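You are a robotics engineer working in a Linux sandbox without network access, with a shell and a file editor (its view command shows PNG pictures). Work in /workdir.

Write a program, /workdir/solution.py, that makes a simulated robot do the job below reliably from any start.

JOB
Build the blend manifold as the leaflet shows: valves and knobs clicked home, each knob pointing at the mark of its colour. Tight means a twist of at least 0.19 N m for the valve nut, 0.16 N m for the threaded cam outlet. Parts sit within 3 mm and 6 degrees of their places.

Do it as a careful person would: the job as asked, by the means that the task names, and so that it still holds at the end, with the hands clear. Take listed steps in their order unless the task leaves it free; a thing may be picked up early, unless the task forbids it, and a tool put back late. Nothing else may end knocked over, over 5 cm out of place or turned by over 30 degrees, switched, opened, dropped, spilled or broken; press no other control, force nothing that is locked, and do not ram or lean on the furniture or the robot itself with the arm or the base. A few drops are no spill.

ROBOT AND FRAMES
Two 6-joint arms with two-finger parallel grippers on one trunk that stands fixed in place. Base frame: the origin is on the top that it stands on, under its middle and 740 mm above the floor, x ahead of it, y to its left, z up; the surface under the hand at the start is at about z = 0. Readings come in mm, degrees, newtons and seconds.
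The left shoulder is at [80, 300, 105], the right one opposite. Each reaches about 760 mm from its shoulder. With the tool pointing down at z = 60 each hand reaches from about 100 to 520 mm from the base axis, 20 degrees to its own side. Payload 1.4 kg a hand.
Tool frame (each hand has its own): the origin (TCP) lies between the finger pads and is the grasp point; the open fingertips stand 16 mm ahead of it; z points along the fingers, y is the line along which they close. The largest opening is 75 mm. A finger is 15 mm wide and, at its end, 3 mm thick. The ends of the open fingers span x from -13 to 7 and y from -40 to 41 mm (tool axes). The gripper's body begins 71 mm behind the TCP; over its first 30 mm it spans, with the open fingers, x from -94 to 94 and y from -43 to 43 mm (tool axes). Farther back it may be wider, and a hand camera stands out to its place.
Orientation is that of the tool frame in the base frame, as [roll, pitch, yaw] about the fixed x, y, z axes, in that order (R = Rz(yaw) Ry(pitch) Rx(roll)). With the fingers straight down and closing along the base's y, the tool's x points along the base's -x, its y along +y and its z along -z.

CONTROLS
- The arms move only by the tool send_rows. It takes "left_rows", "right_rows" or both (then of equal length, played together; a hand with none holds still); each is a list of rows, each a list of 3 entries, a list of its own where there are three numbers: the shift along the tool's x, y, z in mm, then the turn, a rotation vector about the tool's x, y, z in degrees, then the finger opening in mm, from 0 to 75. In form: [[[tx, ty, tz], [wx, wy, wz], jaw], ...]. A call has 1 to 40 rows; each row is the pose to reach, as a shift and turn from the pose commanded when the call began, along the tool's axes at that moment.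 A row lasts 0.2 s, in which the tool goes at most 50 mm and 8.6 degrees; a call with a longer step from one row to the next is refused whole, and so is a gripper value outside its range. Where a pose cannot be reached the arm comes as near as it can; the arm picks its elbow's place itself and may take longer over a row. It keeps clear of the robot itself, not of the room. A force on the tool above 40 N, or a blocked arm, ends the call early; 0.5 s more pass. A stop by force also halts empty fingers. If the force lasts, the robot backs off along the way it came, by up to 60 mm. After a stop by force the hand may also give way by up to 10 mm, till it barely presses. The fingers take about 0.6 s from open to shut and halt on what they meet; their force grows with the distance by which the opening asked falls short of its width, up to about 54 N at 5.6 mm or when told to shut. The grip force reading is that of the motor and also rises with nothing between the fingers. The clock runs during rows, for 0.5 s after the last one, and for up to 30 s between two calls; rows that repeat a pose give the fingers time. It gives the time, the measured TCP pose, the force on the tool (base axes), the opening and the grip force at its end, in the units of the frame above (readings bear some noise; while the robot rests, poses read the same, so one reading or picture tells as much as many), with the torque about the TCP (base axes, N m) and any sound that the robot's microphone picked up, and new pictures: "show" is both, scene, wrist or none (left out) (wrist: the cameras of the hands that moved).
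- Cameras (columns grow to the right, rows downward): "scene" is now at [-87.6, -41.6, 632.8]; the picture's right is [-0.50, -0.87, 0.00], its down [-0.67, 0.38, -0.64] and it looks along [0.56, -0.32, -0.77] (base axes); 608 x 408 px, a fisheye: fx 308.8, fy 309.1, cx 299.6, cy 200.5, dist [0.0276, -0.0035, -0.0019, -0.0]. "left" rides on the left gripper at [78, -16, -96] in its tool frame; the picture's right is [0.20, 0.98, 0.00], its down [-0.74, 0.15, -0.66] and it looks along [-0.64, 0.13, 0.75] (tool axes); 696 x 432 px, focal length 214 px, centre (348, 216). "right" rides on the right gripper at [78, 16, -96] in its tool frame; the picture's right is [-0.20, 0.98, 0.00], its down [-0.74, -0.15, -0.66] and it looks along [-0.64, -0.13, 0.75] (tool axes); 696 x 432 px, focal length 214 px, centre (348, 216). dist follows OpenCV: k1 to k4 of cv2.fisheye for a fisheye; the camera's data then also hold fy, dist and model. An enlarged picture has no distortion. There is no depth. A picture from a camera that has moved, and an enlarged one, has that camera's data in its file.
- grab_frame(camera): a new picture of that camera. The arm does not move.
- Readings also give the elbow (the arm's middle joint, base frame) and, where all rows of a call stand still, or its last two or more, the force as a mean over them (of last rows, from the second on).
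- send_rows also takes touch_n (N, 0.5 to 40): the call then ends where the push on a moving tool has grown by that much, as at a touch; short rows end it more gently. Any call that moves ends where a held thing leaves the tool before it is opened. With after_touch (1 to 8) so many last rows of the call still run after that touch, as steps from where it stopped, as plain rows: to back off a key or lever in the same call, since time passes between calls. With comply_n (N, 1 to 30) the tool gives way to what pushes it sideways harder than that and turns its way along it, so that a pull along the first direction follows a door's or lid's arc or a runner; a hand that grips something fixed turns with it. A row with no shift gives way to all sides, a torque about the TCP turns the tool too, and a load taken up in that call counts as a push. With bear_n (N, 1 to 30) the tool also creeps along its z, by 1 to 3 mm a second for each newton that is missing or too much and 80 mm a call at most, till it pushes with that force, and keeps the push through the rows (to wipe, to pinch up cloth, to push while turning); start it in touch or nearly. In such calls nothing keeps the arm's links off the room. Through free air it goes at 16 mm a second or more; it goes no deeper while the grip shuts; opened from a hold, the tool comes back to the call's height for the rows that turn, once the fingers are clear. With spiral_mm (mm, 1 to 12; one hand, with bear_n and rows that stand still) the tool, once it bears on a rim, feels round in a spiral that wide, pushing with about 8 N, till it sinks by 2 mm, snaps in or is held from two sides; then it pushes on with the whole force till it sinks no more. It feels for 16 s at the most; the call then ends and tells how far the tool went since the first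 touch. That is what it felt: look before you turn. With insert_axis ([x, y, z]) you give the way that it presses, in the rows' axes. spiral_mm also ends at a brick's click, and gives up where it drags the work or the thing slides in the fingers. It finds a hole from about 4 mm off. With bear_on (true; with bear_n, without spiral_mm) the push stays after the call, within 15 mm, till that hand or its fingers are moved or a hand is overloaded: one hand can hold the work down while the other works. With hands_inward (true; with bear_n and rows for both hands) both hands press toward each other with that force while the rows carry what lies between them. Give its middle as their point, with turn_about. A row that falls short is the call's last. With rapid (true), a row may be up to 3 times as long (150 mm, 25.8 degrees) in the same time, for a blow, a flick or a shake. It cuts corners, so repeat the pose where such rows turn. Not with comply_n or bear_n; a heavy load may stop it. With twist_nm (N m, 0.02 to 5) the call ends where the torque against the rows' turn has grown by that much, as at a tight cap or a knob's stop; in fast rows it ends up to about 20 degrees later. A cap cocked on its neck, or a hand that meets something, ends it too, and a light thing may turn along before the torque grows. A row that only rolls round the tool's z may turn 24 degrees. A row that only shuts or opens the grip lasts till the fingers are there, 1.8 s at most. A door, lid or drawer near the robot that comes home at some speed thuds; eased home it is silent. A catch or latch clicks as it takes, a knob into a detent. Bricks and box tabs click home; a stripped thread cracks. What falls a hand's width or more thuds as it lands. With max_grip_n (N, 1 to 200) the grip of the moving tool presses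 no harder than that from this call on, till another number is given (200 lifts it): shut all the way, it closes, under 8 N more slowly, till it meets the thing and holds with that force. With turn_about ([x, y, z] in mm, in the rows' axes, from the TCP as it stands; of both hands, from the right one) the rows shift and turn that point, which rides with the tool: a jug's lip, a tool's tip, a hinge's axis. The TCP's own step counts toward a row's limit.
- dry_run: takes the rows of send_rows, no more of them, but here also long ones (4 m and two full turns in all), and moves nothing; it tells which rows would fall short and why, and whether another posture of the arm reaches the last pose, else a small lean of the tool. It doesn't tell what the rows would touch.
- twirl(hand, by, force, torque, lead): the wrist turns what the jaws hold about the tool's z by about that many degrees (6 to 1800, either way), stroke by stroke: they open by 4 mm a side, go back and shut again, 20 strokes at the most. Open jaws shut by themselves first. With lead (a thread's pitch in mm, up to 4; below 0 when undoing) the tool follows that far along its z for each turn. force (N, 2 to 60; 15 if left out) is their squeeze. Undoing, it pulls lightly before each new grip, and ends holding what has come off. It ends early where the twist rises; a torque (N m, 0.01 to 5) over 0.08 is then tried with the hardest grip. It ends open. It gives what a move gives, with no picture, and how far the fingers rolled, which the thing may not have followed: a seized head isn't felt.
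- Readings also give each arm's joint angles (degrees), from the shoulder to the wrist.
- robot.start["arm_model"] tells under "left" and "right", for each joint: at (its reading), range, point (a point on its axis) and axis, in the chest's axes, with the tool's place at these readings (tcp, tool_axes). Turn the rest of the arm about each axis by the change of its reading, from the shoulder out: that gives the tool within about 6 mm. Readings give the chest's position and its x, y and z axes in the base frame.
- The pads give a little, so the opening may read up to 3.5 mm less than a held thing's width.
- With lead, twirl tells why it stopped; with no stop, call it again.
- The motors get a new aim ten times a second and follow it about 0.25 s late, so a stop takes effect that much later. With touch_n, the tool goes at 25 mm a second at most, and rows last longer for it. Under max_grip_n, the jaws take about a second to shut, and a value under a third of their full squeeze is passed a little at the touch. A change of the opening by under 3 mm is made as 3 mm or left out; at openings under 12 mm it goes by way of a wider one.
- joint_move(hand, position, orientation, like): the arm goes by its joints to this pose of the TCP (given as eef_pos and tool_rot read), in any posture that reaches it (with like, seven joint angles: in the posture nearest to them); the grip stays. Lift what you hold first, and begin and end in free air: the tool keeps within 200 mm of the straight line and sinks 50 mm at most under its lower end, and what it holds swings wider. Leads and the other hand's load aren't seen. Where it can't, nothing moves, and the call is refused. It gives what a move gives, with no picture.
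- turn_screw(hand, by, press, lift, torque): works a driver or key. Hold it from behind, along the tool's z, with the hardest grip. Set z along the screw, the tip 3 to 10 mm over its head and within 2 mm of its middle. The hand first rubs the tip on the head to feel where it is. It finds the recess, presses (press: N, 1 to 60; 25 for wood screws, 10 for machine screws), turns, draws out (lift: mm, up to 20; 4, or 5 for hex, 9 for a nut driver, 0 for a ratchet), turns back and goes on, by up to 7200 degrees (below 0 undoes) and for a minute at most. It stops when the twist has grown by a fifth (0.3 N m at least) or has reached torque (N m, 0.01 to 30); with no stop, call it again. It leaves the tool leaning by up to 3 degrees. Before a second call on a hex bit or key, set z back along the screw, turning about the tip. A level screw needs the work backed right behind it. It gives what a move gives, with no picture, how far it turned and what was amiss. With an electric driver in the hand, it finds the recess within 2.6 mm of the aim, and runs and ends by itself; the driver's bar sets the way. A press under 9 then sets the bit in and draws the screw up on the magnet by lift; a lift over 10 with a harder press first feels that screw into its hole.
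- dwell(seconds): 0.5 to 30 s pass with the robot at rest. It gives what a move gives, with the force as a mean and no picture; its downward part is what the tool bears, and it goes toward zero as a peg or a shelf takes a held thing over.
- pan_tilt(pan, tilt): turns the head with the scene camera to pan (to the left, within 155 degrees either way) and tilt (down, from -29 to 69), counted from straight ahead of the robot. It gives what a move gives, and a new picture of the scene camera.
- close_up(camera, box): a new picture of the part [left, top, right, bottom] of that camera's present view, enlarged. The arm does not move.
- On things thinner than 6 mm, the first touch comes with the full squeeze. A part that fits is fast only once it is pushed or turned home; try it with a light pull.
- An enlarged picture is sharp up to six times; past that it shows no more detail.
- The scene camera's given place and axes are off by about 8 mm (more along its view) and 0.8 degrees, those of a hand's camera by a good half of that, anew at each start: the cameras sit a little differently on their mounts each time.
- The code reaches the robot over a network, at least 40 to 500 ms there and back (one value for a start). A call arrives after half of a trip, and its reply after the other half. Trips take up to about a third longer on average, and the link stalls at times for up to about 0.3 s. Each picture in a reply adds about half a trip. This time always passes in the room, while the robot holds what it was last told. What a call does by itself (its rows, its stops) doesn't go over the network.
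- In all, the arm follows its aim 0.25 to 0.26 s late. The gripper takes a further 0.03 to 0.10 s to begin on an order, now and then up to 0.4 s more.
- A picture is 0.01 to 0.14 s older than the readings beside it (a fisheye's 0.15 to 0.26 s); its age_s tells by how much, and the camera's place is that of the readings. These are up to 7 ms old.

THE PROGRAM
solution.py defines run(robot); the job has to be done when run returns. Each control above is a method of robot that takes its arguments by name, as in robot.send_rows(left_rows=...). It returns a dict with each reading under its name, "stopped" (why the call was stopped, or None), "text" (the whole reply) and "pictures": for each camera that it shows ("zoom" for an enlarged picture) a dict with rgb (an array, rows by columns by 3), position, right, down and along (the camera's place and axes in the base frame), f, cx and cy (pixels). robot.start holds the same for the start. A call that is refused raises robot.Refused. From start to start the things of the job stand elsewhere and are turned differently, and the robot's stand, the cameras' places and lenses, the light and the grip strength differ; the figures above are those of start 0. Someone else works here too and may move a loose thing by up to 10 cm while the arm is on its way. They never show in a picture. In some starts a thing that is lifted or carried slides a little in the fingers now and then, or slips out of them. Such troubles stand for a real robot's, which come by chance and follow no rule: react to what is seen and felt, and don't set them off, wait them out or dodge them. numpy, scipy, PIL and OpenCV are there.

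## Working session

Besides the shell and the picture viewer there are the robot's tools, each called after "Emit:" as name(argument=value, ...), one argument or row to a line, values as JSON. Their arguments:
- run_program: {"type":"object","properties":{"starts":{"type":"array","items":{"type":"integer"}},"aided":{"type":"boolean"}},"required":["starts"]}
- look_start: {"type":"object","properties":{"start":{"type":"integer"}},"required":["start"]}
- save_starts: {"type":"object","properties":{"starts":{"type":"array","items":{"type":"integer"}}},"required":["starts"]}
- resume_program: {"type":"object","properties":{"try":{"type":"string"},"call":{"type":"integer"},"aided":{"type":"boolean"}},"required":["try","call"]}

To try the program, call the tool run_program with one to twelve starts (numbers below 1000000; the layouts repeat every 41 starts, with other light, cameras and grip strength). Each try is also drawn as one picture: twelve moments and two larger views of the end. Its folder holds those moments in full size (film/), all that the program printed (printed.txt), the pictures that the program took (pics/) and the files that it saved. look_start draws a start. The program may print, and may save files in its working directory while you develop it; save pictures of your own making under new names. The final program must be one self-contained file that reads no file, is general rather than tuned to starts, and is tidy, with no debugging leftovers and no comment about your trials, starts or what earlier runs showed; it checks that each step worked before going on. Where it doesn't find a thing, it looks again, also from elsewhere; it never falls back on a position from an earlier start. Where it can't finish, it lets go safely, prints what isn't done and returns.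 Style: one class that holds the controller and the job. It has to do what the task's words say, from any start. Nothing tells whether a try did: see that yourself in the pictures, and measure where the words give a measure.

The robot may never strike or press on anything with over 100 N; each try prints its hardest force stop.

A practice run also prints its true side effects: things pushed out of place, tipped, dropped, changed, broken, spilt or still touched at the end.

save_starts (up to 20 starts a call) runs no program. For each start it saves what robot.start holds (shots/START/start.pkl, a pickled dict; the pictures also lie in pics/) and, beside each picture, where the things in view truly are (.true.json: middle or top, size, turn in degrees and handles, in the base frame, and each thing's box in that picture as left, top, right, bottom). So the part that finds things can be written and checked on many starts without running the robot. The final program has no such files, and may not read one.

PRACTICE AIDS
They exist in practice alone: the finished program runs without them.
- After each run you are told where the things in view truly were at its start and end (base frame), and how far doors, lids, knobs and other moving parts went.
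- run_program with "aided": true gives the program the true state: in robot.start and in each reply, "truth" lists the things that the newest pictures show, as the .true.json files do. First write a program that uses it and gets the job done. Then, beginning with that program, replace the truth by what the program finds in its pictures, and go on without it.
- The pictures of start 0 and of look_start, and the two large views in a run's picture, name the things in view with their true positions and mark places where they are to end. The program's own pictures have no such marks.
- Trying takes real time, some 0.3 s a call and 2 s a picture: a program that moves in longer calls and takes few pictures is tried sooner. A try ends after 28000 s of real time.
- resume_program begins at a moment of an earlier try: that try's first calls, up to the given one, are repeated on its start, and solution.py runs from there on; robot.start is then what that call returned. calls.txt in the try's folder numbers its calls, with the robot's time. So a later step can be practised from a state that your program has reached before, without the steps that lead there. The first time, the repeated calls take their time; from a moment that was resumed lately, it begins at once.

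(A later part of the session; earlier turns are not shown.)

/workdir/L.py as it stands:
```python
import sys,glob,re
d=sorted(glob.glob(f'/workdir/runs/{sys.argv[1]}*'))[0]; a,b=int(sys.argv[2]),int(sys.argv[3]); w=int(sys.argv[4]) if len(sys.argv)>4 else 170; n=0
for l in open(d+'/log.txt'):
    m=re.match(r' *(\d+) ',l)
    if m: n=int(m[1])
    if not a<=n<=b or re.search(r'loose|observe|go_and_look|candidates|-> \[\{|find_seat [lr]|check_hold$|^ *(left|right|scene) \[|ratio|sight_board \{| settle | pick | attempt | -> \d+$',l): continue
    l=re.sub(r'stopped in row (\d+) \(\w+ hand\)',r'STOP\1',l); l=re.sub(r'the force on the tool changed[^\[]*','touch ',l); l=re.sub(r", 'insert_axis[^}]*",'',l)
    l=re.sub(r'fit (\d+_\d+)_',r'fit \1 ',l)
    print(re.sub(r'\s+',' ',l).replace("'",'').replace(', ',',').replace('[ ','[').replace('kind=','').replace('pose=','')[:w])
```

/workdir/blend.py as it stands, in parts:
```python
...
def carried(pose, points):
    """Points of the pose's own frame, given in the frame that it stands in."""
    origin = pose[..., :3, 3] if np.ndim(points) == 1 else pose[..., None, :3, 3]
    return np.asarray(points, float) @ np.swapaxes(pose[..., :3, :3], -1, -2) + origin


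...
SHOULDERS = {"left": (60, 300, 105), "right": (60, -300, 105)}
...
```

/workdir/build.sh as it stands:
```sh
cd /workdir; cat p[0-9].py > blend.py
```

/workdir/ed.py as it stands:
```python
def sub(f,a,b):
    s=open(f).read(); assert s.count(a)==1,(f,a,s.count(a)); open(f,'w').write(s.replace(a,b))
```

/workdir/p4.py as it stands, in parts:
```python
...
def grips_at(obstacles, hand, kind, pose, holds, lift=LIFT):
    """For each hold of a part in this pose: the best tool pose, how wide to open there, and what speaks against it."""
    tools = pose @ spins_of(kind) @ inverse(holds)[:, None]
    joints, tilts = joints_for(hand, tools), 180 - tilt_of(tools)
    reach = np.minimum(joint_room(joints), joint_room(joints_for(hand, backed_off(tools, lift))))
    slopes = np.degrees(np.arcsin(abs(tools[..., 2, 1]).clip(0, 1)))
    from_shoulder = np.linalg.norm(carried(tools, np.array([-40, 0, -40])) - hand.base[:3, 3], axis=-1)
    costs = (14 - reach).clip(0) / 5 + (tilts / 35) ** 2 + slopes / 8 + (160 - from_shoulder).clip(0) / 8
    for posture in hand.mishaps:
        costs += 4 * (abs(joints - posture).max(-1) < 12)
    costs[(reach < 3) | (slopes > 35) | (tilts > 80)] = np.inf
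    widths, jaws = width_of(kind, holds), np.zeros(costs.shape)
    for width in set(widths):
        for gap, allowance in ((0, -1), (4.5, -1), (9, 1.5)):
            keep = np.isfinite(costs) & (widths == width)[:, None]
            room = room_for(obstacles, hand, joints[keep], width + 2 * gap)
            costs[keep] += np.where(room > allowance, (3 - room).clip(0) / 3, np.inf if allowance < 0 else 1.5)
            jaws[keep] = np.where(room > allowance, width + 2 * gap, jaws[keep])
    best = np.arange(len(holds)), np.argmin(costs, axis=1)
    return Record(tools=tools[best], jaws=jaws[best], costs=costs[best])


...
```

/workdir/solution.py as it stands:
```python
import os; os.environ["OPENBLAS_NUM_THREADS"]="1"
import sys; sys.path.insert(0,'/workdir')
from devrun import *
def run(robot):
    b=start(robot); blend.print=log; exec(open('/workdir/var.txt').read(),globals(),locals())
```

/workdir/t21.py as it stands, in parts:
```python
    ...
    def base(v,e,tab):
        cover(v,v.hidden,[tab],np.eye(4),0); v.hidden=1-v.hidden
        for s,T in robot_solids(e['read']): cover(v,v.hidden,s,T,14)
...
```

```bash
cd /workdir && sed -n 1,280p p5.py
```

```text
# ---------------------------------------------------------------- the controller and the job

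# Doubt about each camera's errors: its mount and its base (shift, turn), then its arm's joint offsets and sag.
HAND_SPREAD = [(3, 3, 6, 0.3, 0.3, 0.3), (6, 6, 2, 0.3, 0.7, 0.3), (0.7, 0.4, 0.4, 2, 2, 3), (0.05,) * 6]
HEAD_SPREAD = [(6, 6, 14, 0.7, 0.7, 0.7), (2, 2, 1, 0.2, 0.2, 0.2), (1,) * 6, (1,) * 6]
ERROR_SPREAD = np.array([HAND_SPREAD, HAND_SPREAD, HEAD_SPREAD])
SURVEY = ((190, 170), (470, 130), (190, -200), (470, -230), (150, -570), (450, -560), (700, -350))


class Setback(Exception):
    """A step went wrong in a way that a fresh look and another try may mend."""


class ManifoldBuilder:
    def __init__(self, robot):
        self.robot = robot
        self.reading = dict(robot.start)
        self.hands = [Record(name=name, side=side, root=frame(SHOULDERS[name]), jaw=75.0, mishaps=[])
                      for name, side in SIDES.items()]
        self.head = Record(name="scene", root=np.eye(4))
        self.cameras = [*self.hands, self.head]
        for camera in self.cameras:
            camera.lens = robot.start["pictures"][camera.name]
            camera.wood = wood_colour(camera.lens["rgb"])
            camera.base, camera.errors = camera.root, np.zeros(ERROR_SPREAD.shape[1:])
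        for hand in self.hands:
            hand.aim = tool_pose(hand, self.read_joints(hand))
            hand.mount = inverse(hand.aim) @ given_camera(hand.lens)
        self.sightings = []
        self.manifold = self.board = self.leaflet = self.table = None
        self.loose, self.seated, self.fallen = [], [], set()
        self.held = self.kind = None
        self.hand = self.hands[1]
        self.clicked, self.turned = False, 0
        self.setbacks = 0
        self.random = np.random.default_rng(0)

    # ------------------------------------------------------------ readings

    def call(self, control, **arguments):
        try:
            reply = getattr(self.robot, control)(**arguments)
        except self.robot.Refused as refusal:
            raise Setback(f"{control} was refused: {refusal}") from refusal
        self.reading.update(reply)
        self.clicked |= any(line.startswith("heard") and ("snap" in line or "click" in line)
                            for line in reply["text"].splitlines())
        return reply

    def read(self, hand, name):
        return self.reading[f"{hand.name}_{name}"]

    def read_joints(self, hand):
        return np.delete(self.read(hand, "joint angles"), 2)

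    def true_joints(self, hand, joints):
        torque = weight_torque(hand, joints)
        return joints + hand.errors[2] + (SAG + hand.errors[3]) * torque + PLAY * np.tanh(torque / 0.1)

    def joints_to_ask(self, hand, joints):
        return 2 * joints - self.true_joints(hand, joints)

    def joints(self, hand):
        return self.true_joints(hand, self.read_joints(hand))

    def tool(self, hand):
        return tool_pose(hand, self.joints(hand))

    def push(self, hand):
        """How hard the tool presses down."""
        return self.read(hand, "contact_force")[2]

    def is_holding(self, hand, kind, hold):
        return WIDTHS[kind] - 4.5 < self.read(hand, "width") < width_of(kind, hold) + 0.3

    # ------------------------------------------------------------ motion

    def send(self, hand, poses, **options):
        """Runs the tool through poses as the motors count them; tells why it stopped early, if it did."""
        while len(poses):
            rows = offset(inverse(hand.aim) @ np.array(poses[:40]))
            rows = rows[:np.argmax(np.r_[np.linalg.norm(rows[:, 3:], axis=1) > 165, True])]
            arguments = {hand.name + "_rows": [[row[:3].tolist(), row[3:].tolist(), float(hand.jaw)] for row in rows]}
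            stopped = self.call("send_rows", **arguments, **options)["stopped"]
            hand.aim, poses = poses[len(rows) - 1], poses[len(rows):]
            reached = tool_pose(hand, self.read_joints(hand))
            if stopped or "bear_n" in options:
                hand.aim = reached
            elif not len(poses) and abs(self.push(hand)) < 4:
                lag = offset(inverse(hand.aim) @ reached).reshape(2, 3)
                excess = np.clip(1 - np.array([1.2, 0.6]) / (np.linalg.norm(lag, axis=1) + 1e-9), 0, 1)
                hand.aim = hand.aim @ frame(*(lag * excess[:, None]))
            if self.held and self.held.hand is hand and not self.is_holding(**vars(self.held)):
                raise Setback(f"the {self.held.kind} slipped in the fingers")
            if stopped:
                return stopped
        return None

    def run_joints(self, hand, stations):
        path = joint_path(hand, [joints_for(hand, hand.aim), *self.joints_to_ask(hand, np.array(stations))])
        stopped = self.send(hand, tool_pose(hand, np.vstack([path, path[-1]])))
        if stopped:
            raise Setback("a move was stopped: " + stopped)

    def run_line(self, hand, end, pace, **options):
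        """Goes straight to a pose as the motors count it, by pace mm a row."""
        step = offset(inverse(hand.aim) @ end)
        count = int(max(np.linalg.norm(step[:3]) / pace, np.linalg.norm(step[3:]) / 4)) + 1
        shares = np.r_[np.arange(1, count + 1) / count, 1]
        return self.send(hand, [hand.aim @ frame(*(share * step).reshape(2, 3)) for share in shares], **options)

    def asked(self, hand, tools):
        """The poses to ask for so that the tool truly gets to these."""
        joints = joints_for(hand, tools)
        if np.isnan(joints).any():
            raise Setback("a pose is out of reach")
        return tool_pose(hand, self.joints_to_ask(hand, joints))

    def glide(self, hand, tool, pace=12, **options):
        return self.run_line(hand, self.asked(hand, tool), pace, **options)

    def shift(self, hand, way, pace=12, **options):
        return self.run_line(hand, shifted(hand.aim, way), pace, **options)

    def settle(self, hand, tool, tolerance=1.5):
        """Goes to a pose in free air and takes out what friction leaves over."""
        self.glide(hand, tool)
        for _ in range(4):
            gap = tool[:3, 3] - self.tool(hand)[:3, 3]
            if np.linalg.norm(gap * (1, 1, 0.3)) < tolerance:
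                break
            self.shift(hand, 0.7 * gap)
        if distance(tool[:3, 3], self.tool(hand)[:3, 3]) > 5:
            raise Setback("the hand does not get to its place")

    def approach(self, hand, tool):
        """Goes slowly toward a pose until the tool meets something. Friction can feign a touch, so it tries twice."""
        for force in (7, 12):
            if not self.glide(hand, tool, 2, touch_n=force):
                break
        self.ease(hand)

    def rise(self, hand):
        """Draws the hand straight back from its work, as far as it reaches."""
        tools = np.array([backed_off(self.tool(hand), length) for length in (LIFT, 25, 15, 5)])
        self.glide(hand, tools[np.argmax(joint_room(joints_for(hand, tools)) > 1)])

    def ease(self, hand):
        """Rises till the tool hardly presses."""
        for _ in range(3):
            if self.push(hand) < 4:
                break
            self.shift(hand, UP * (self.push(hand) - 2) / 3)

    def set_jaw(self, hand, jaw, **options):
        hand.jaw = min(jaw, 75)
        self.send(hand, [hand.aim] * 3, **options)

    def obstacles(self, without=None):
        things = [solid.points for solid in STAND + FOOT_PLATES]
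        things += [circle(55, 370, hand.base[:3, 3]) for hand in self.hands]
        placed = [(MANIFOLD, self.manifold)] + [(PARTS[part.kind], part.pose) for part in self.loose + self.seated
                                                if part is not without]
        if self.board is not None:
            placed.append((BOARD, self.board))
        things += [carried(pose, solid.points) for model, pose in placed for solid in model.solids]
        return obstacle_map(things, [carried(self.leaflet, LEAFLET.points), carried(self.manifold, WALL.points)])

    def travel(self, hand, goal, margin=14):
        """Goes to these joint angles by the shortest of some ways that keeps clear of everything."""
        def detours(joints):
            tucked = np.r_[joints[0], TUCKED[1:5], joints[5]]
            tool = tool_pose(hand, joints)
            escapes = joints_for(hand, np.array([shifted(tool, way) for way in (
                55 * UP, 35 * UP - 35 * tool[:3, 2], 25 * UP, -45 * tool[:3, 2])]))
            escapes = escapes[joint_room(escapes) > 2][:2]
            return [[], [joints + 0.35 * (tucked - joints)], [tucked]] + [
                [escape, *rest] for escape in escapes for rest in ([], [tucked])]

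        if np.isnan(goal).any():
            raise Setback("a pose is out of reach")
        obstacles, start, best = self.obstacles(), self.joints(hand), (np.inf, None)
        for leaving in detours(start):
            for arriving in detours(goal):
                stations = [start, *leaving, *arriving[::-1], goal]
                path = np.vstack([start, joint_path(hand, stations, (9, 4))])
                room = room_for(obstacles, hand, path, hand.jaw, self.held)
                if room.min() > min(room[0], room[-1], 3) - 1.5 and len(path) + (margin - room).clip(0).sum() < best[0]:
                    best = (len(path) + (margin - room).clip(0).sum(), stations[1:])
        if best[1] is None:
            raise Setback("there is no clear way")
        self.run_joints(hand, best[1])

    def tuck(self, hand):
        """Draws the hand up and in, and swings the arm out of the scene camera's way."""
        swing = self.joints(hand)[0]
        if abs(swing - PARKED[0]) > 10:
            self.run_joints(hand, [np.r_[swing, TUCKED[1:]], np.r_[PARKED[0], TUCKED[1:]], PARKED])

    def park(self, hand):
        if abs(self.joints(hand)[0] - PARKED[0]) > 10:
            self.travel(hand, np.r_[self.joints(hand)[0], TUCKED[1:]])
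            self.tuck(hand)

    def take_turn(self, hand):
        """Leaves the table to this hand."""
        self.park(self.hands[hand is self.hands[0]])
        self.hand = hand
        if abs(self.joints(hand)[0] - PARKED[0]) <= 10:
            self.run_joints(hand, [np.r_[PARKED[0], TUCKED[1:]], np.r_[-50, TUCKED[1:]]])

    # ------------------------------------------------------------ looking

    def camera_pose(self, camera, source):
        """True pose of a camera; the source is its arm's joint readings, or the scene camera's given pose."""
        if camera is self.head:
            pose = camera.base @ source
        else:
            pose = tool_pose(camera, self.true_joints(camera, source)) @ camera.mount
        return pose @ frame(*camera.errors[0].reshape(2, 3))

    def look(self, camera, box=None):
        """A new view, with the mask of the pixels that the robot hides."""
        if box is None:
            picture = self.call("grab_frame", camera=camera.name)["pictures"][camera.name]
        else:
            picture = self.call("close_up", camera=camera.name, box=[int(side) for side in box])["pictures"]["zoom"]
        source = given_camera(picture) if camera is self.head else self.read_joints(camera)
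        view = make_view(picture, self.camera_pose(camera, source), camera.wood)
        view.owner, view.source = camera, source
        view.arms = silhouette(view, STAND, np.eye(4), 14) | silhouette(view, FOOT_PLATES, np.eye(4), 5)
        view.fingers = np.zeros_like(view.arms)
        for hand in self.hands:
            frames, gripper = link_frames(hand, self.joints(hand)), fingers(self.read(hand, "width")) + PALM
            if hand is camera:
                view.fingers = silhouette(view, gripper, frames[-1], 1.2)
                bodies = zip(LINK_SOLIDS[:2], frames)
            else:
                bodies = [*zip(LINK_SOLIDS, frames), (gripper + camera_solids(hand.side), frames[-1])]
            for solids, pose in bodies:
                view.arms |= silhouette(view, solids, pose, 14)
        view.hidden = view.arms | view.fingers
        if self.leaflet is not None:
            grey = silhouette(view, MANIFOLD.solids, self.manifold, 4)
            if self.board is not None:
                grey |= silhouette(view, BOARD.solids, self.board, 4)
            view.maps["black"] = np.maximum(view.maps["black"], view.maps["glossy black"].clip(0, 1) * ~grey)
        return view

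    def zoom(self, hand, points, margin):
        """An enlarged view of these points and a margin in mm round them."""
        lens, size = hand.lens, np.array(hand.lens["rgb"].shape[1::-1])
        local = carried(inverse(self.camera_pose(hand, self.read_joints(hand))), points)
        pixels = pixels_of(Record(f=lens["f"], middle=np.array([lens["cx"], lens["cy"]])), local).clip(0, size)
        span = np.ptp(pixels, axis=0) + 2 * margin * lens["f"] / max(local[:, 2].mean(), 50)
        half = size * np.clip((span / size).max(), 1 / 6, 1) / 2
        middle = np.clip((pixels.min(0) + pixels.max(0)) / 2, half, size - half)
        return self.look(hand, np.r_[middle - half, middle + half])

    def look_from_head(self, place, span=200):
        sight = np.r_[place[:2], 0] - self.head.lens["position"]
        tilt = np.degrees(np.arctan2(-sight[2], np.linalg.norm(sight[:2])))
        picture = self.call("pan_tilt", pan=float(heading_of(sight)), tilt=float(min(tilt, 68)))["pictures"]["scene"]
        lens = Record(camera=given_camera(picture), f=picture["f"], middle=np.array([picture["cx"], picture["cy"]]))
        middle = np.clip(project(lens, np.r_[place[:2], 0]), span / 2, np.array(picture["rgb"].shape[1::-1]) - span / 2)
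        return self.look(self.head, np.r_[middle - span / 2, middle + span / 2])

    def covered(self, view, parts, margin=2):
        """The pixels that the robot, what it holds, or these parts hide."""
        hidden = view.hidden
        if self.held:
            parts = [*parts, Record(kind=self.held.kind, pose=self.tool(self.held.hand) @ self.held.hold)]
        for part in parts:
            hidden = hidden | silhouette(view, PARTS[part.kind].solids, part.pose, margin)
        return hidden

    def manifold_sides(self, view):
        return silhouette(view, MANIFOLD.solids, self.manifold, 2.5) & ~silhouette(view, BLOCK_FACE, self.manifold, 0)
```

```bash
cd /workdir && sed -n 280,512p p5.py
```

```text
        return silhouette(view, MANIFOLD.solids, self.manifold, 2.5) & ~silhouette(view, BLOCK_FACE, self.manifold, 0)

    def clutter(self, view):
        """The pixels where no loose part is to be sought."""
        table = silhouette(view, [self.table], np.eye(4), 0) | silhouette(view, BLOCK_FACE, self.manifold, 0)
        table &= ~silhouette(view, LEAFLET.solids, self.leaflet, 4)
        table &= ~silhouette(view, MANIFOLD.solids if view.owner is self.head else MOUTHS, self.manifold, 4)
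        return self.covered(view, self.seated, 4) | self.manifold_sides(view) | ~table

    def level_at(self, view, pixel):
        """Height of the top on which a part rests that shows at this pixel."""
        for pose, model, top in ((self.manifold, BLOCK_FACE[0], BLOCK_TOP), (self.board, BOARD.solids[0], BOARD_TOP)):
            if pose is not None:
                place = carried(inverse(pose), on_plane(view, pixel, top + 10))[:2]
                if (place > model.points.min(0)[:2] - 6).all() and (place < model.points.max(0)[:2] + 6).all():
                    return top
        return 0

    def sight_board(self, view):
        """Takes the board's place anew from a view, so that it agrees with what else the view shows."""
        hidden = self.clutter(view)
        shown = visible(project(view, carried(self.board, BOARD.points)), hidden).mean()
        if shown > 0.15 and distance(view.camera[:3, 3], self.board[:3, 3]) < 300:
            match = slide_match(view, hidden, BOARD, self.board @ turned("z", (-3, 0, 3)), 2.5, 20)
            fit = fit_edges(view, hidden, BOARD, match.pose, (5, 5, 2, 1, 1, 2), 6, False)
            if fit.support > 0.5 and fit.hits > 60:
                self.board = posed(fit.pose[:3, 3] * (1, 1, 0), heading_of(fit.pose[:3, 0]))

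    def kinds_left(self):
        return list(dict.fromkeys(kind for kind, _ in STEPS[len(self.seated):]))

    def observe(self, view):
        """Brings the board's place and the list of loose parts up to date with a view."""
        def is_plain(part):
            sight = view.camera[:3, 3] - part.pose[:3, 3]
            return np.linalg.norm(sight) < 2 * view.f and sight[2] > 0.4 * np.linalg.norm(sight)

        def is_likely(part):
            is_in_reach = min(distance(part.pose[:3, 3], hand.base[:3, 3]) for hand in self.hands) < 760
            return is_in_reach and (part.pose[2, 3] < BLOCK_TOP or part.kind == self.kind)

        if self.board is not None and view.owner is not self.head:
            self.sight_board(view)
        hidden = self.clutter(view)
        found = find_parts(view, hidden, self.kinds_left(), self.fallen, self.level_at)
        found = [part for part in found if is_plain(part) and is_likely(part)]
        for part in list(self.loose):
            twins = [new for new in found if distance(new.pose[:3, 3], part.pose[:3, 3]) < 20]
            shown = visible(project(view, carried(part.pose, PART_POINTS[part.kind])), hidden).mean()
            enough = min(part.seen, 0.9)
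            if is_plain(part) and shown > enough or any(new.seen >= enough for new in twins):
                self.loose = [other for other in self.loose if other is not part]
            else:
                found = [new for new in found if all(new is not twin for twin in twins)]
        self.loose += found
        if self.kind == "ball" and all(part.kind != "ball" for part in self.loose):
            self.loose += filter(None, [ball_on_plate(view, self.manifold, 0.79)])

    def viewpoints(self, hand, target, near, far, margin):
        """Joint angles from which the hand's camera sees a point past its fingers, and its lines of sight."""
        count, uniform = 5000, self.random.uniform
        tools = turned("z", uniform(0, 360, count)) @ DOWNWARD @ turned("y", uniform(-55, 30, count))
        tools = tools @ turned("x", uniform(-30, 30, count))
        rays = np.c_[uniform(-0.55, 0.55, count), uniform(-0.6, -0.1, count), np.ones(count)]
        rays *= (uniform(near, far, count) / np.linalg.norm(rays, axis=1))[:, None]
        tools = shifted(tools, target - np.einsum("nij,nj->ni", tools[:, :3, :3], carried(hand.mount, rays)))
        joints, eyes = joints_for(hand, tools), carried(tools, hand.mount[:3, 3])
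        keep = np.flatnonzero((joint_room(joints) > 8) & (eyes[:, 2] - target[2] > 0.4 * np.linalg.norm(rays, axis=1)))
        obstacles = self.obstacles()
        keep = keep[room_for(obstacles, hand, joints[keep], 75) > margin]
        if not len(keep):
            raise Setback("the hand finds no place to look from")
        sights = eyes[keep] - target
        beam = target + sights[:, None] * np.linspace(0.2, 0.7, 12)[:, None]
        return joints[keep], sights, room_at(obstacles, beam).min(1)

    def go_and_look(self, hand, target, slant=20, length=170, near=None):
        """Brings the hand's camera to where it sees a point from about this slant and distance."""
        self.take_turn(hand)
        joints, sights, beam_room = self.viewpoints(hand, target, 0.85 * length, 2 * length, 18)
        lengths = np.linalg.norm(sights, axis=1)
        slants = np.degrees(np.arccos(sights[:, 2] / lengths))
        way = abs(joints - (self.joints(hand) if near is None else near)).sum(1)
        costs = abs(slants - slant) / 6 + abs(lengths - length) / 35 + (20 - beam_room).clip(0) / 3 + way / 70
        self.travel(hand, joints[np.argmin(costs + self.doubt(costs.shape))])

    def doubt(self, size):
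        """Chance added to costs, so that a step that has failed is tried in another way."""
        return self.random.uniform(0, 0.8 * min(self.setbacks, 5), size)

    # ------------------------------------------------------------ calibration

    def sight(self, view, fit, anchor):
        """Keeps what a fit of one of the anchors or of the "fingers" says about the camera's pose."""
        noise = [0.5] * 3 + [0.12] * 3 if anchor in ANCHORS else [0.3] * 3 + [0.2] * 3
        covariance = inverse(fit.information + 1e-4 * np.eye(6)) + np.diag(noise) ** 2
        pose, weight = inverse(fit.pose) @ view.camera, inverse(np.linalg.cholesky(covariance))
        self.sightings.append(Record(camera=view.owner, source=view.source, anchor=anchor, pose=pose, weight=weight))

    def calibrate(self):
        """Finds the errors of arms and cameras, and the anchors' places, that best explain all sightings."""
        groups = [[entry for entry in self.sightings if entry.camera is camera and entry.anchor == anchor]
                  for camera in self.cameras for anchor in (*ANCHORS, "fingers")]
        anchors = sorted(set(ANCHORS) & {entry.anchor for entry in self.sightings})

        def misfit(values):
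            errors, places = np.split(values, [ERROR_SPREAD.size])
            for camera, own in zip(self.cameras, errors.reshape(ERROR_SPREAD.shape) * ERROR_SPREAD):
                camera.errors, camera.base = own, camera.root @ frame(*own[1].reshape(2, 3))
            terms, poses = [errors], {}
            for anchor, (x, y, heading, *slant) in zip(anchors, places.reshape(-1, 5)):
                setattr(self, anchor, posed((x, y, 0), heading))
                poses[anchor] = getattr(self, anchor) @ frame(turn=(*slant, 0))
                terms.append(np.divide(slant, (0.1, 0.4) if anchor == "manifold" else 0.1))
            for group in filter(None, groups):
                camera, anchor, sources = group[0].camera, group[0].anchor, np.array([entry.source for entry in group])
                pose = poses[anchor] if anchor in poses else tool_pose(camera, self.true_joints(camera, sources))
                seen, reckoned = pose @ np.array([entry.pose for entry in group]), self.camera_pose(camera, sources)
                gaps = np.c_[(seen - reckoned)[:, :3, 3], offset(seen @ inverse(reckoned))[:, 3:]]
                terms.append(np.einsum("nij,nj->ni", [entry.weight for entry in group], gaps).ravel())
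            return np.concatenate(terms)

        aims = [inverse(hand.base) @ hand.aim for hand in self.hands]
        values = np.r_[np.ravel([camera.errors for camera in self.cameras] / ERROR_SPREAD),
                       np.ravel([(*offset(getattr(self, anchor))[[0, 1, 5]], 0, 0) for anchor in anchors])]
        slopes, weights = approx_fprime(values, misfit, 1e-4), 1
        for _ in range(8):
            values -= np.linalg.solve(weights * slopes.T @ slopes, weights * slopes.T @ misfit(values))
            weights = 1 / np.hypot(1, misfit(values) / 2.5)
        for hand, aim in zip(self.hands, aims):
            hand.aim = hand.base @ aim

    def sight_anchor(self, view, anchor):
        """Finds an anchor near its known place in a view, and calibrates with it."""
        model, eye = ANCHORS[anchor], view.camera[:3, 3]
        match = slide_match(view, view.hidden, model, getattr(self, anchor) @ turned("z", (-5, 0, 5)), 3, 45)
        fit = fit_edges(view, view.hidden, model, match.pose, (12, 12, 12, 2.5, 2.5, 2.5), 8, False, eye)
        is_found = fit.support > 0.55 and fit.hits > 90
        if is_found:
            self.sight(view, fit, anchor)
            self.calibrate()
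        return is_found

    def sight_fingers(self, hand, jaw):
        self.set_jaw(hand, jaw)
        tips, tool = shape(fingers(self.read(hand, "width"))[:4]), self.tool(hand)
        view = self.zoom(hand, carried(tool, tips.points), 12)
        hidden = view.arms | silhouette(view, fingers(self.read(hand, "width"))[4:], tool, 4)
        fit = fit_edges(view, hidden, tips, tool, (5, 5, 5, 0.5, 0.5, 0.5), 8, pivot=view.camera[:3, 3])
        if fit.support > 0.5:
            self.sight(view, fit, "fingers")
            self.calibrate()

    def tour(self, hand, anchor, stops):
        """Shows an anchor to a hand's camera from postures that differ widely; tells how often it was found."""
        points = carried(getattr(self, anchor), ANCHORS[anchor].prints[0].points)
        size = distance(points[0], points[-1])
        joints, sights, _ = self.viewpoints(hand, points.mean(0), 100 + size / 3, 150 + size, 60)
        steep = np.argsort(-sights[:, 2] / np.linalg.norm(sights, axis=1))[:max(len(joints) * 2 // 3, 12)]
        joints, chosen = joints[steep], [0]
        scaled = joints / (20, 20, 25, 25, 25, 60)
        while len(chosen) < stops:
            chosen.append(np.argmax(np.linalg.norm(scaled[:, None] - scaled[chosen], axis=2).min(1)))
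        postures, seen = list(joints[chosen]), 0
        while postures:
            nearest = np.argmin(abs(np.array(postures) - self.joints(hand)).max(1))
            self.travel(hand, postures.pop(nearest), 55)
            seen += self.sight_anchor(self.zoom(hand, points, 35), anchor)
        return seen

    def calibrate_arm(self, hand):
        """Shows the fingers to the hand's camera, then the manifold and the board."""
        self.take_turn(hand)
        self.travel(hand, np.r_[35, TUCKED[1:]])
        for jaw in (40, 75):
            self.sight_fingers(hand, jaw)
        if self.tour(hand, "manifold", 8) < 4:
            raise Setback(f"the {hand.name} camera does not make out the manifold")
        if self.board is not None:
            self.tour(hand, "board", 5)

    def beside_manifold(self, view):
        """Brings a scene view up to date with the calibration; masks all but the table round the manifold."""
        view.camera = self.camera_pose(self.head, view.source)
        off_table = ~silhouette(view, [self.table], np.eye(4), 0)
        return view.hidden | off_table | silhouette(view, MANIFOLD.solids, self.manifold, 5)

    def find_leaflet(self, overview):
        hidden = self.beside_manifold(overview)
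        self.leaflet = self.manifold @ frame((195, 0, 0))
        for reach, turns in ((150, np.arange(-24, 25, 4)), (30, np.arange(-4, 5))):
            self.leaflet = slide_match(overview, hidden, LEAFLET, self.leaflet @ turned("z", turns), 5, reach).pose
        hidden = overview.hidden | silhouette(overview, MANIFOLD.solids, self.manifold, 5)
        for _ in range(3):
            fit = fit_edges(overview, hidden, LEAFLET_FACE, self.leaflet, (10, 10, 0.01, 0.01, 0.01, 3), 8)
            self.leaflet = fit.pose

    def find_board(self, overview):
        board = find_grey(overview, self.beside_manifold(overview), BOARD, BOARD_TOP)
        if board is not None:
            view = self.look_from_head(board[:3, 3], 115)
            fits = [fit_edges(view, view.hidden, BOARD, pose, (5, 5, 0.3, 0.1, 0.1, 4), 6)
                    for pose in board @ turned("z", (0, 180))]
            self.board = max(fits, key=lambda fit: fit.hits).pose
            self.sight_anchor(view, "board")

    def find_manifold(self):
        """Looks for the manifold from the head, in several directions if need be; gives the view that shows it."""
        for place in ((400, -170), (400, 100), (300, -450), (650, -170)):
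            overview = self.look_from_head(place, 380)
            self.table = table_outline([overview])
            off_table = ~silhouette(overview, [self.table], np.eye(4), 0)
            self.manifold = find_grey(overview, overview.hidden | off_table, MANIFOLD, BLOCK_TOP)
            if self.manifold is None:
                continue
            if self.sight_anchor(self.look_from_head(self.manifold[:3, 3], 170), "manifold"):
                return overview
        raise Setback("the manifold is not to be seen")

    def prepare(self):
        for hand in self.hands:
            self.tuck(hand)
        overview = self.find_manifold()
        self.find_leaflet(overview)
        self.find_board(overview)
        for hand in self.hands[::-1]:
            self.calibrate_arm(hand)
        self.park(self.hand)
        views = [self.look_from_head(place) for place in SURVEY]
        self.table = table_outline(views)
        self.find_leaflet(overview)
        for view in views:
            self.observe(view)
```

```bash
cd /workdir && grep -n "SHOULDERS\|FOOT_PLATES\|^STAND" p?.py | cut -c1-200; ls runs | tail -22; cat devrun.py | head -90
```

```text
p1.py:212:SHOULDERS = {"left": (60, 300, 105), "right": (60, -300, 105)}
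p1.py:235:STAND = [lathe("black", (54, 0), (54, 46)), lathe("black", (36, 46), (36, 100)),
p1.py:237:FOOT_PLATES = [block("black", (22, 98), (y - 101, y + 101), (0, 5)) for y in (-300, 300)]
p5.py:20:        self.hands = [Record(name=name, side=side, root=frame(SHOULDERS[name]), jaw=75.0, mishaps=[])
p5.py:162:        things = [solid.points for solid in STAND + FOOT_PLATES]
p5.py:233:        view.arms = silhouette(view, STAND, np.eye(4), 14) | silhouette(view, FOOT_PLATES, np.eye(4), 5)
050_start28
050_start29
050_start42
050_start49
050_start56
057_start10
057_start14
057_start27
057_start29
057_start42
057_start43
057_start44
057_start45
057_start46
057_start47
057_start48
057_start49
058_start27
059_start27
060_start27
061_start27
tmp
"""dev-only tracing wrapper round blend.py"""
import blend, numpy as np, cv2, time, pickle, traceback, os, functools, glob
from blend import *
np.set_printoptions(precision=1,suppress=True,linewidth=200)
class G: f=None; b=None; n=0; calls=0; depth=0; truth={}; t0=time.time(); fits=[]
def log(*a): print(f'{G.calls:4d}','  '*G.depth,*a,file=G.f,flush=True)
def P(T): return f'{T[:3,3].round(1)} t{tilt_of(T):.0f} h{heading_of(T[:3,2]) if 8<tilt_of(T)<172 else heading_of(T[:3,0]):.0f}'
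def brief(x):
    if isinstance(x,np.ndarray): return P(x) if x.shape==(4,4) else str(x.round(1)) if x.size<8 else f'<{x.shape}>'
    if isinstance(x,Record) and hasattr(x,'root'): return x.name
    if isinstance(x,Record): return '{'+' '.join(f'{k}={brief(v)}' for k,v in vars(x).items() if k in('kind','pose','hand','cost','stage','name','hold'))+'}'
    if isinstance(x,float): return f'{x:.2f}'
    if isinstance(x,(list,tuple)): return '['+' '.join(map(brief,x[:4]))+']'
    return str(x)[:160]
def overlay(view,hidden,model,poses,solids,name):
    im=(np.clip((view.rgb/255.)**.7,0,1)*255).astype(np.uint8)[:,:,::-1].copy(); im[hidden]=(im[hidden]*.7+np.array([50,0,50])).astype(np.uint8)
    for pose,col in zip(poses,((255,200,0),(0,0,255))):
        for u in project(view,carried(pose,outline(view,model,pose,solids)[0])): cv2.circle(im,tuple(int(np.clip(v+.5,-9999,9999)) for v in u),1,col,-1)
    cv2.putText(im,name,(4,16),0,.55,(0,255,255),1); cv2.imwrite(f'fits/{name.split()[0]}.jpg',im)
QUIET={'kinds_left','is_ball_on_plate','call','read','read_joints','true_joints','joints_to_ask','joints','tool','push','is_holding','send','run_joints','run_line','asked','obstacles','camera_pose','look','zoom','look_from_head','covered','clutter','level_at','viewpoints','doubt','sight','calibrate','take_turn','tool_costs','grip_costs','seat_pose','glide','shift','stages','__init__','held_pose','travel','manifold_sides','lookouts','ease','rise','tool_for','nearest_hand','twist','seat','best_grip','awkwardness','insist','sits_right','shut_on','approach','park','tuck','set_jaw','table_margin'}
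def trace(name,fn):
    @functools.wraps(fn)
    def w(s,*a,**k):
        log(name,*map(brief,a)); G.depth+=1
        try: r=fn(s,*a,**k)
        except ValueError as e:
            log('VALUEERROR',traceback.format_exc()); raise
        except Setback as e:
            if not getattr(e,'told',0): log('SETBACK',e); e.told=1
            raise
        finally: G.depth-=1
        if r is not None: log(' ->',brief(r))
        if name in('observe',): log('   loose',' '.join(f'{p.kind}{p.pose[:3,3].round().astype(int)}' for p in s.loose).replace('  ',' '))
        if name in('calibrate_arm',): log('   man',P(s.manifold),*[f'\n        {c.name} {np.array2string(c.errors.ravel(),precision=2)}' for c in s.cameras])
        return r
    return w
def install():
    if getattr(blend,'_traced',0): return
    blend._traced=1; B=ManifoldBuilder
    for n,fn in list(vars(B).items()):
        if callable(fn) and n not in QUIET: setattr(B,n,trace(n,fn))
    call=B.call
    def c(s,control,**k):
        G.calls+=1; r=call(s,control,**k)
        for t in r.get('truth') or []: G.truth[t['name'],tuple(t['centre'])]=t
        if control=='send_rows':
            h='left' if 'left_rows' in k else 'right'; H=s.hands[h=='right']; T=s.tool(H); known=('time_s','left_','right_','chest','head pan','left joints','right joints','truth','stopped','stops so')
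            ex=[l[:90] for l in r['text'].split('\n') if l and not l.startswith(known)]
            log('.',h[0],len(k[h+'_rows']),{a:b for a,b in k.items() if 'rows' not in a} or '',T[:3,3].round(1),f't{180-tilt_of(T):.0f} r{s.read_joints(H)[5]:.0f}','F',r[h+'_contact_force'],'Tz',r[h+'_torque'][2],'w',r[h+'_width'],(r['stopped'] or '')[:70],ex or '')
        return r
    B.call=c
    fe=blend.fit_edges
    def f(view,hidden,model,pose,spread,reach=3,with_solids=True,pivot=None):
        r=fe(view,hidden,model,pose,spread,reach,with_solids,pivot)
        import sys; who=sys._getframe(1); fr=who.f_code.co_name
        if fr=='match_part' and who.f_locals['reach']>20: return r
        G.n+=1; kind=[k for k,m in PARTS.items() if m is model] or ['man' if model is MANIFOLD else 'other']
        name=f'{G.calls:04d}_{G.n}_{kind[0]} {fr} s{r.support:.2f}'; overlay(view,hidden,model,(pose,r.pose),with_solids,name)
        log('fit',name,'n',r.hits,P(r.pose),'d',(r.pose[:3,3]-pose[:3,3]).round(1),offset(inverse(pose)@r.pose)[3:].round(1)); return r
    blend.fit_edges=f
def start(robot):
    G.f=open('log.txt','w'); G.calls=G.n=G.depth=0; G.truth={}; G.t0=time.time(); os.makedirs('fits',exist_ok=True); install()
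    if robot.start['time_s']>0:
        d,G.calls=open('/workdir/resume.txt').read().split(); G.calls=int(G.calls)
        b=ManifoldBuilder.__new__(ManifoldBuilder); S=sorted((int(f.split('_')[-1][:-4]),f) for f in glob.glob(f'/workdir/runs/{d}/state_*.pkl')); c,f=[x for x in S if x[0]<=G.calls][-1]; load(b,f); b.robot=robot
        if c!=G.calls:
            b.reading.update(robot.start)
            for h in b.hands:
                h.aim=tool_pose(h,b.read_joints(h)); h.jaw=b.read(h,'width')
                if abs(b.read_joints(h)[0]-PARKED[0])>10: b.hand=h
        return b
    return ManifoldBuilder(robot)
def save(b,name): pickle.dump({k:v for k,v in vars(b).items() if k!='robot'},open(name,'wb'))
def load(b,name):
    vars(b).update(pickle.load(open(name,'rb')))
    for h in b.hands: h.mishaps=[]
    if not hasattr(b,'fallen'): b.fallen=set()
def job(robot,last=13):
    b=start(robot); blend.print=log
    try:
        if robot.start['time_s']==0: b.insist(b.prepare)
        for n in range(len(b.seated),last):
            save(b,f'state_{n}_{G.calls}.pkl'); log('=== STEP',n,STEPS[n],'t',b.reading['time_s'],'real',round(time.time()-G.t0)); b.insist(b.attempt,n)
        save(b,f'state_{last}_{G.calls}.pkl'); b.park(b.hand); log('=== DONE real',round(time.time()-G.t0),'cpu',round(time.process_time()),'rss',__import__('resource').getrusage(0).ru_maxrss//1000)
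        if last==13: b.look_from_head(b.manifold[:3,3],190)
    except Exception: log('=== FAILED',traceback.format_exc())
```

```bash
cd /workdir && grep -n "Setback" runs/057_start29/printed.txt | cut -c1-160; cat L.sh; cat S.py
```

```text
python /workdir/L.py "$@"
import sys,glob,re
for d in sorted(glob.glob(f'runs/{sys.argv[1]}*'),key=lambda d:int(d.split('start')[1])):
    out=[]; L=open(d+'/log.txt').read().split('\n')
    for i,l in enumerate(L):
        w=l.split()
        if len(w)<2: continue
        if w[1]=='===' and w[2]=='STEP': out.append(f'|{w[3]}@{w[0]}')
        elif w[1]=='===': out.append(' '.join(w[2:5])+'@'+w[0]+(' '+[x for x in L[i:] if re.match(r'\S*(Error|Setback)',x)][-1][:90] if w[2]=='FAILED' else ''))
        elif w[1]=='Setback:': out.append(f'\n      [{w[0]} {" ".join(w[2:])[:60]}]')
        elif w[1] in('shove','set_down','press_from_above','put_away'): out.append(w[1][:5])
    print(d[5:],' '.join(out))
```

```bash
cd /workdir && python S.py 057_start29; grep -n "pick \|SETBACK" runs/057_start29/log.txt | cut -c1-230 | sed -n 1,40p; ls runs/057_start29/*.pkl
```

```text
057_start29 |0@94 |1@118 |2@146 |3@171 set_d set_d |4@258 set_d 
      [290 the valve slipped in the fingers.] set_d |5@367 
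      [377 the hand does not get to its place.] 
      [410 the hand does not get to its place.] 
      [425 the hand does not get to its place.] 
      [458 the hand does not get to its place.] 
      [480 the hand does not get to its place.] set_d |6@555 |7@650 |8@742 |9@833 |10@862 |11@890 |12@917 set_d DONE real 1797@1093
207:  98      pick {kind=ball pose=[306.2 220.6   8.9] t0 h0} left [ 0.  0. 13.] t180 h0
267: 125      pick {kind=ball pose=[188.4 -85.3   8.3] t0 h0} right [ 0.  0. 11.] t180 h0
323: 149      pick {kind=ball pose=[ 139.1 -177.4    8.8] t0 h0} right [ 0.  0. 11.] t180 h0
386: 177      pick {kind=valve pose=[405.1 -28.   11.4] t111 h-106} left [ 7.5 -0.  10.3] t70 h-180
446: 207      pick {kind=valve pose=[334.3 249.1  17.1] t72 h-83} left [ 4.8 -0.  15. ] t130 h-180
483: 225      pick {kind=valve pose=[107.6  97.9  24. ] t0 h0} left [ 1.7 -0.  15.7] t160 h-180
557: 261      pick {kind=valve pose=[382.5 118.4  14.9] t90 h-29} left [ 4.6 -0.  11. ] t90 h-180
599: 282      pick {kind=valve pose=[104.4  90.8  17.5] t71 h-96} right [-1.6 -0.  15.4] t160 h-0
613: 290        SETBACK the valve slipped in the fingers
660: 316      pick {kind=valve pose=[345.5  98.7  12. ] t110 h150} right [ 4.6 -0.  11. ] t90 h-180
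701: 337      pick {kind=valve pose=[ 130.3 -699.1   16.4] t72 h180} right [-1.6 -0.  15.4] t160 h-0
773: 370      pick {kind=valve pose=[ 91.8 191.7  12.9] t110 h51} right [ 7.5 -0.  10.3] t70 h-180
784: 377          SETBACK the hand does not get to its place
831: 403      pick {kind=valve pose=[ 91.9 191.8  12.7] t110 h50} right [ 6.3 -0.  11.9] t80 h-180
842: 410          SETBACK the hand does not get to its place
872: 418      pick {kind=valve pose=[ 93.3 191.2  12.5] t110 h51} right [ 7.5 -0.  10.3] t70 h-180
883: 425          SETBACK the hand does not get to its place
931: 451      pick {kind=valve pose=[ 92.5 191.2  12.2] t109 h51} left [ 4.6 -0.  13. ] t90 h-180
942: 458          SETBACK the hand does not get to its place
979: 473      pick {kind=valve pose=[ 94.  190.4  12.8] t110 h51} left [ 5.3 -0.  13.9] t100 h-180
990: 480          SETBACK the hand does not get to its place
1040: 508      pick {kind=valve pose=[ 92.5 191.   12.1] t109 h50} left [ 4.6 -0.  13. ] t90 h-180
1083: 530      pick {kind=valve pose=[113.7 111.7  16.6] t71 h-86} right [-1.6 -0.  15.4] t160 h-0
1149: 558      pick {kind=nut pose=[ 436.  -329.3   10.1] t0 h0} right [ 0.2  0.  12. ] t170 h-180
1302: 653      pick {kind=nut pose=[ 104.8 -506.2   10.3] t0 h0} right [ 0.2  0.  12. ] t170 h-180
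1452: 745      pick {kind=nut pose=[ 176.5 -314.1    9.4] t0 h0} right [-0.5  0.  12.5] t160 h-0
1599: 836      pick {kind=blue pose=[ 323.1 -553.     8.8] t0 h-157} right [ 0.2  0.  12. ] t170 h-180
1664: 865      pick {kind=yellow pose=[ 247.9 -443.6    9.5] t0 h90} right [ 0.2  0.  12. ] t170 h-180
1728: 893      pick {kind=green pose=[ 438.6 -570.2    9. ] t0 h176} right [ 0.2  0.  12. ] t170 h-180
1794: 923      pick {kind=outlet pose=[421.  166.7  14.4] t97 h11} left [ 7.9 -0.   9.6] t80 h-180
1835: 945      pick {kind=outlet pose=[419.7 179.9  12.9] t96 h-90} right [-7.6 -0.  17.4] t130 h-0
runs/057_start29/state_0_94.pkl
runs/057_start29/state_10_862.pkl
runs/057_start29/state_11_890.pkl
runs/057_start29/state_12_917.pkl
runs/057_start29/state_13_1091.pkl
runs/057_start29/state_1_118.pkl
runs/057_start29/state_2_146.pkl
runs/057_start29/state_3_171.pkl
runs/057_start29/state_4_258.pkl
runs/057_start29/state_5_367.pkl
runs/057_start29/state_6_555.pkl
runs/057_start29/state_7_650.pkl
runs/057_start29/state_8_742.pkl
runs/057_start29/state_9_833.pkl
```

```bash
cd /workdir && python - <<'E'
from ed import sub
sub('p4.py','''    from_shoulder = np.linalg.norm(carried(tools, np.array([-40, 0, -40])) - hand.base[:3, 3], axis=-1)
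''','''    palms = carried(tools, np.array([-40, 0, -40]))
    from_shoulder = np.min([np.linalg.norm(palms - shoulder, axis=-1) for shoulder in SHOULDERS.values()], axis=0)
''')
sub('p4.py','costs += 4 * (abs(joints - posture).max(-1) < 12)','costs += 8 * (abs(joints - posture).max(-1) < 15)')
E
sh build.sh; python -c "import blend"; cp stub_job.txt solution.py; df -h /workdir | tail -1
```

```text
/dev/vda        252G   14G   69G  17% /
```

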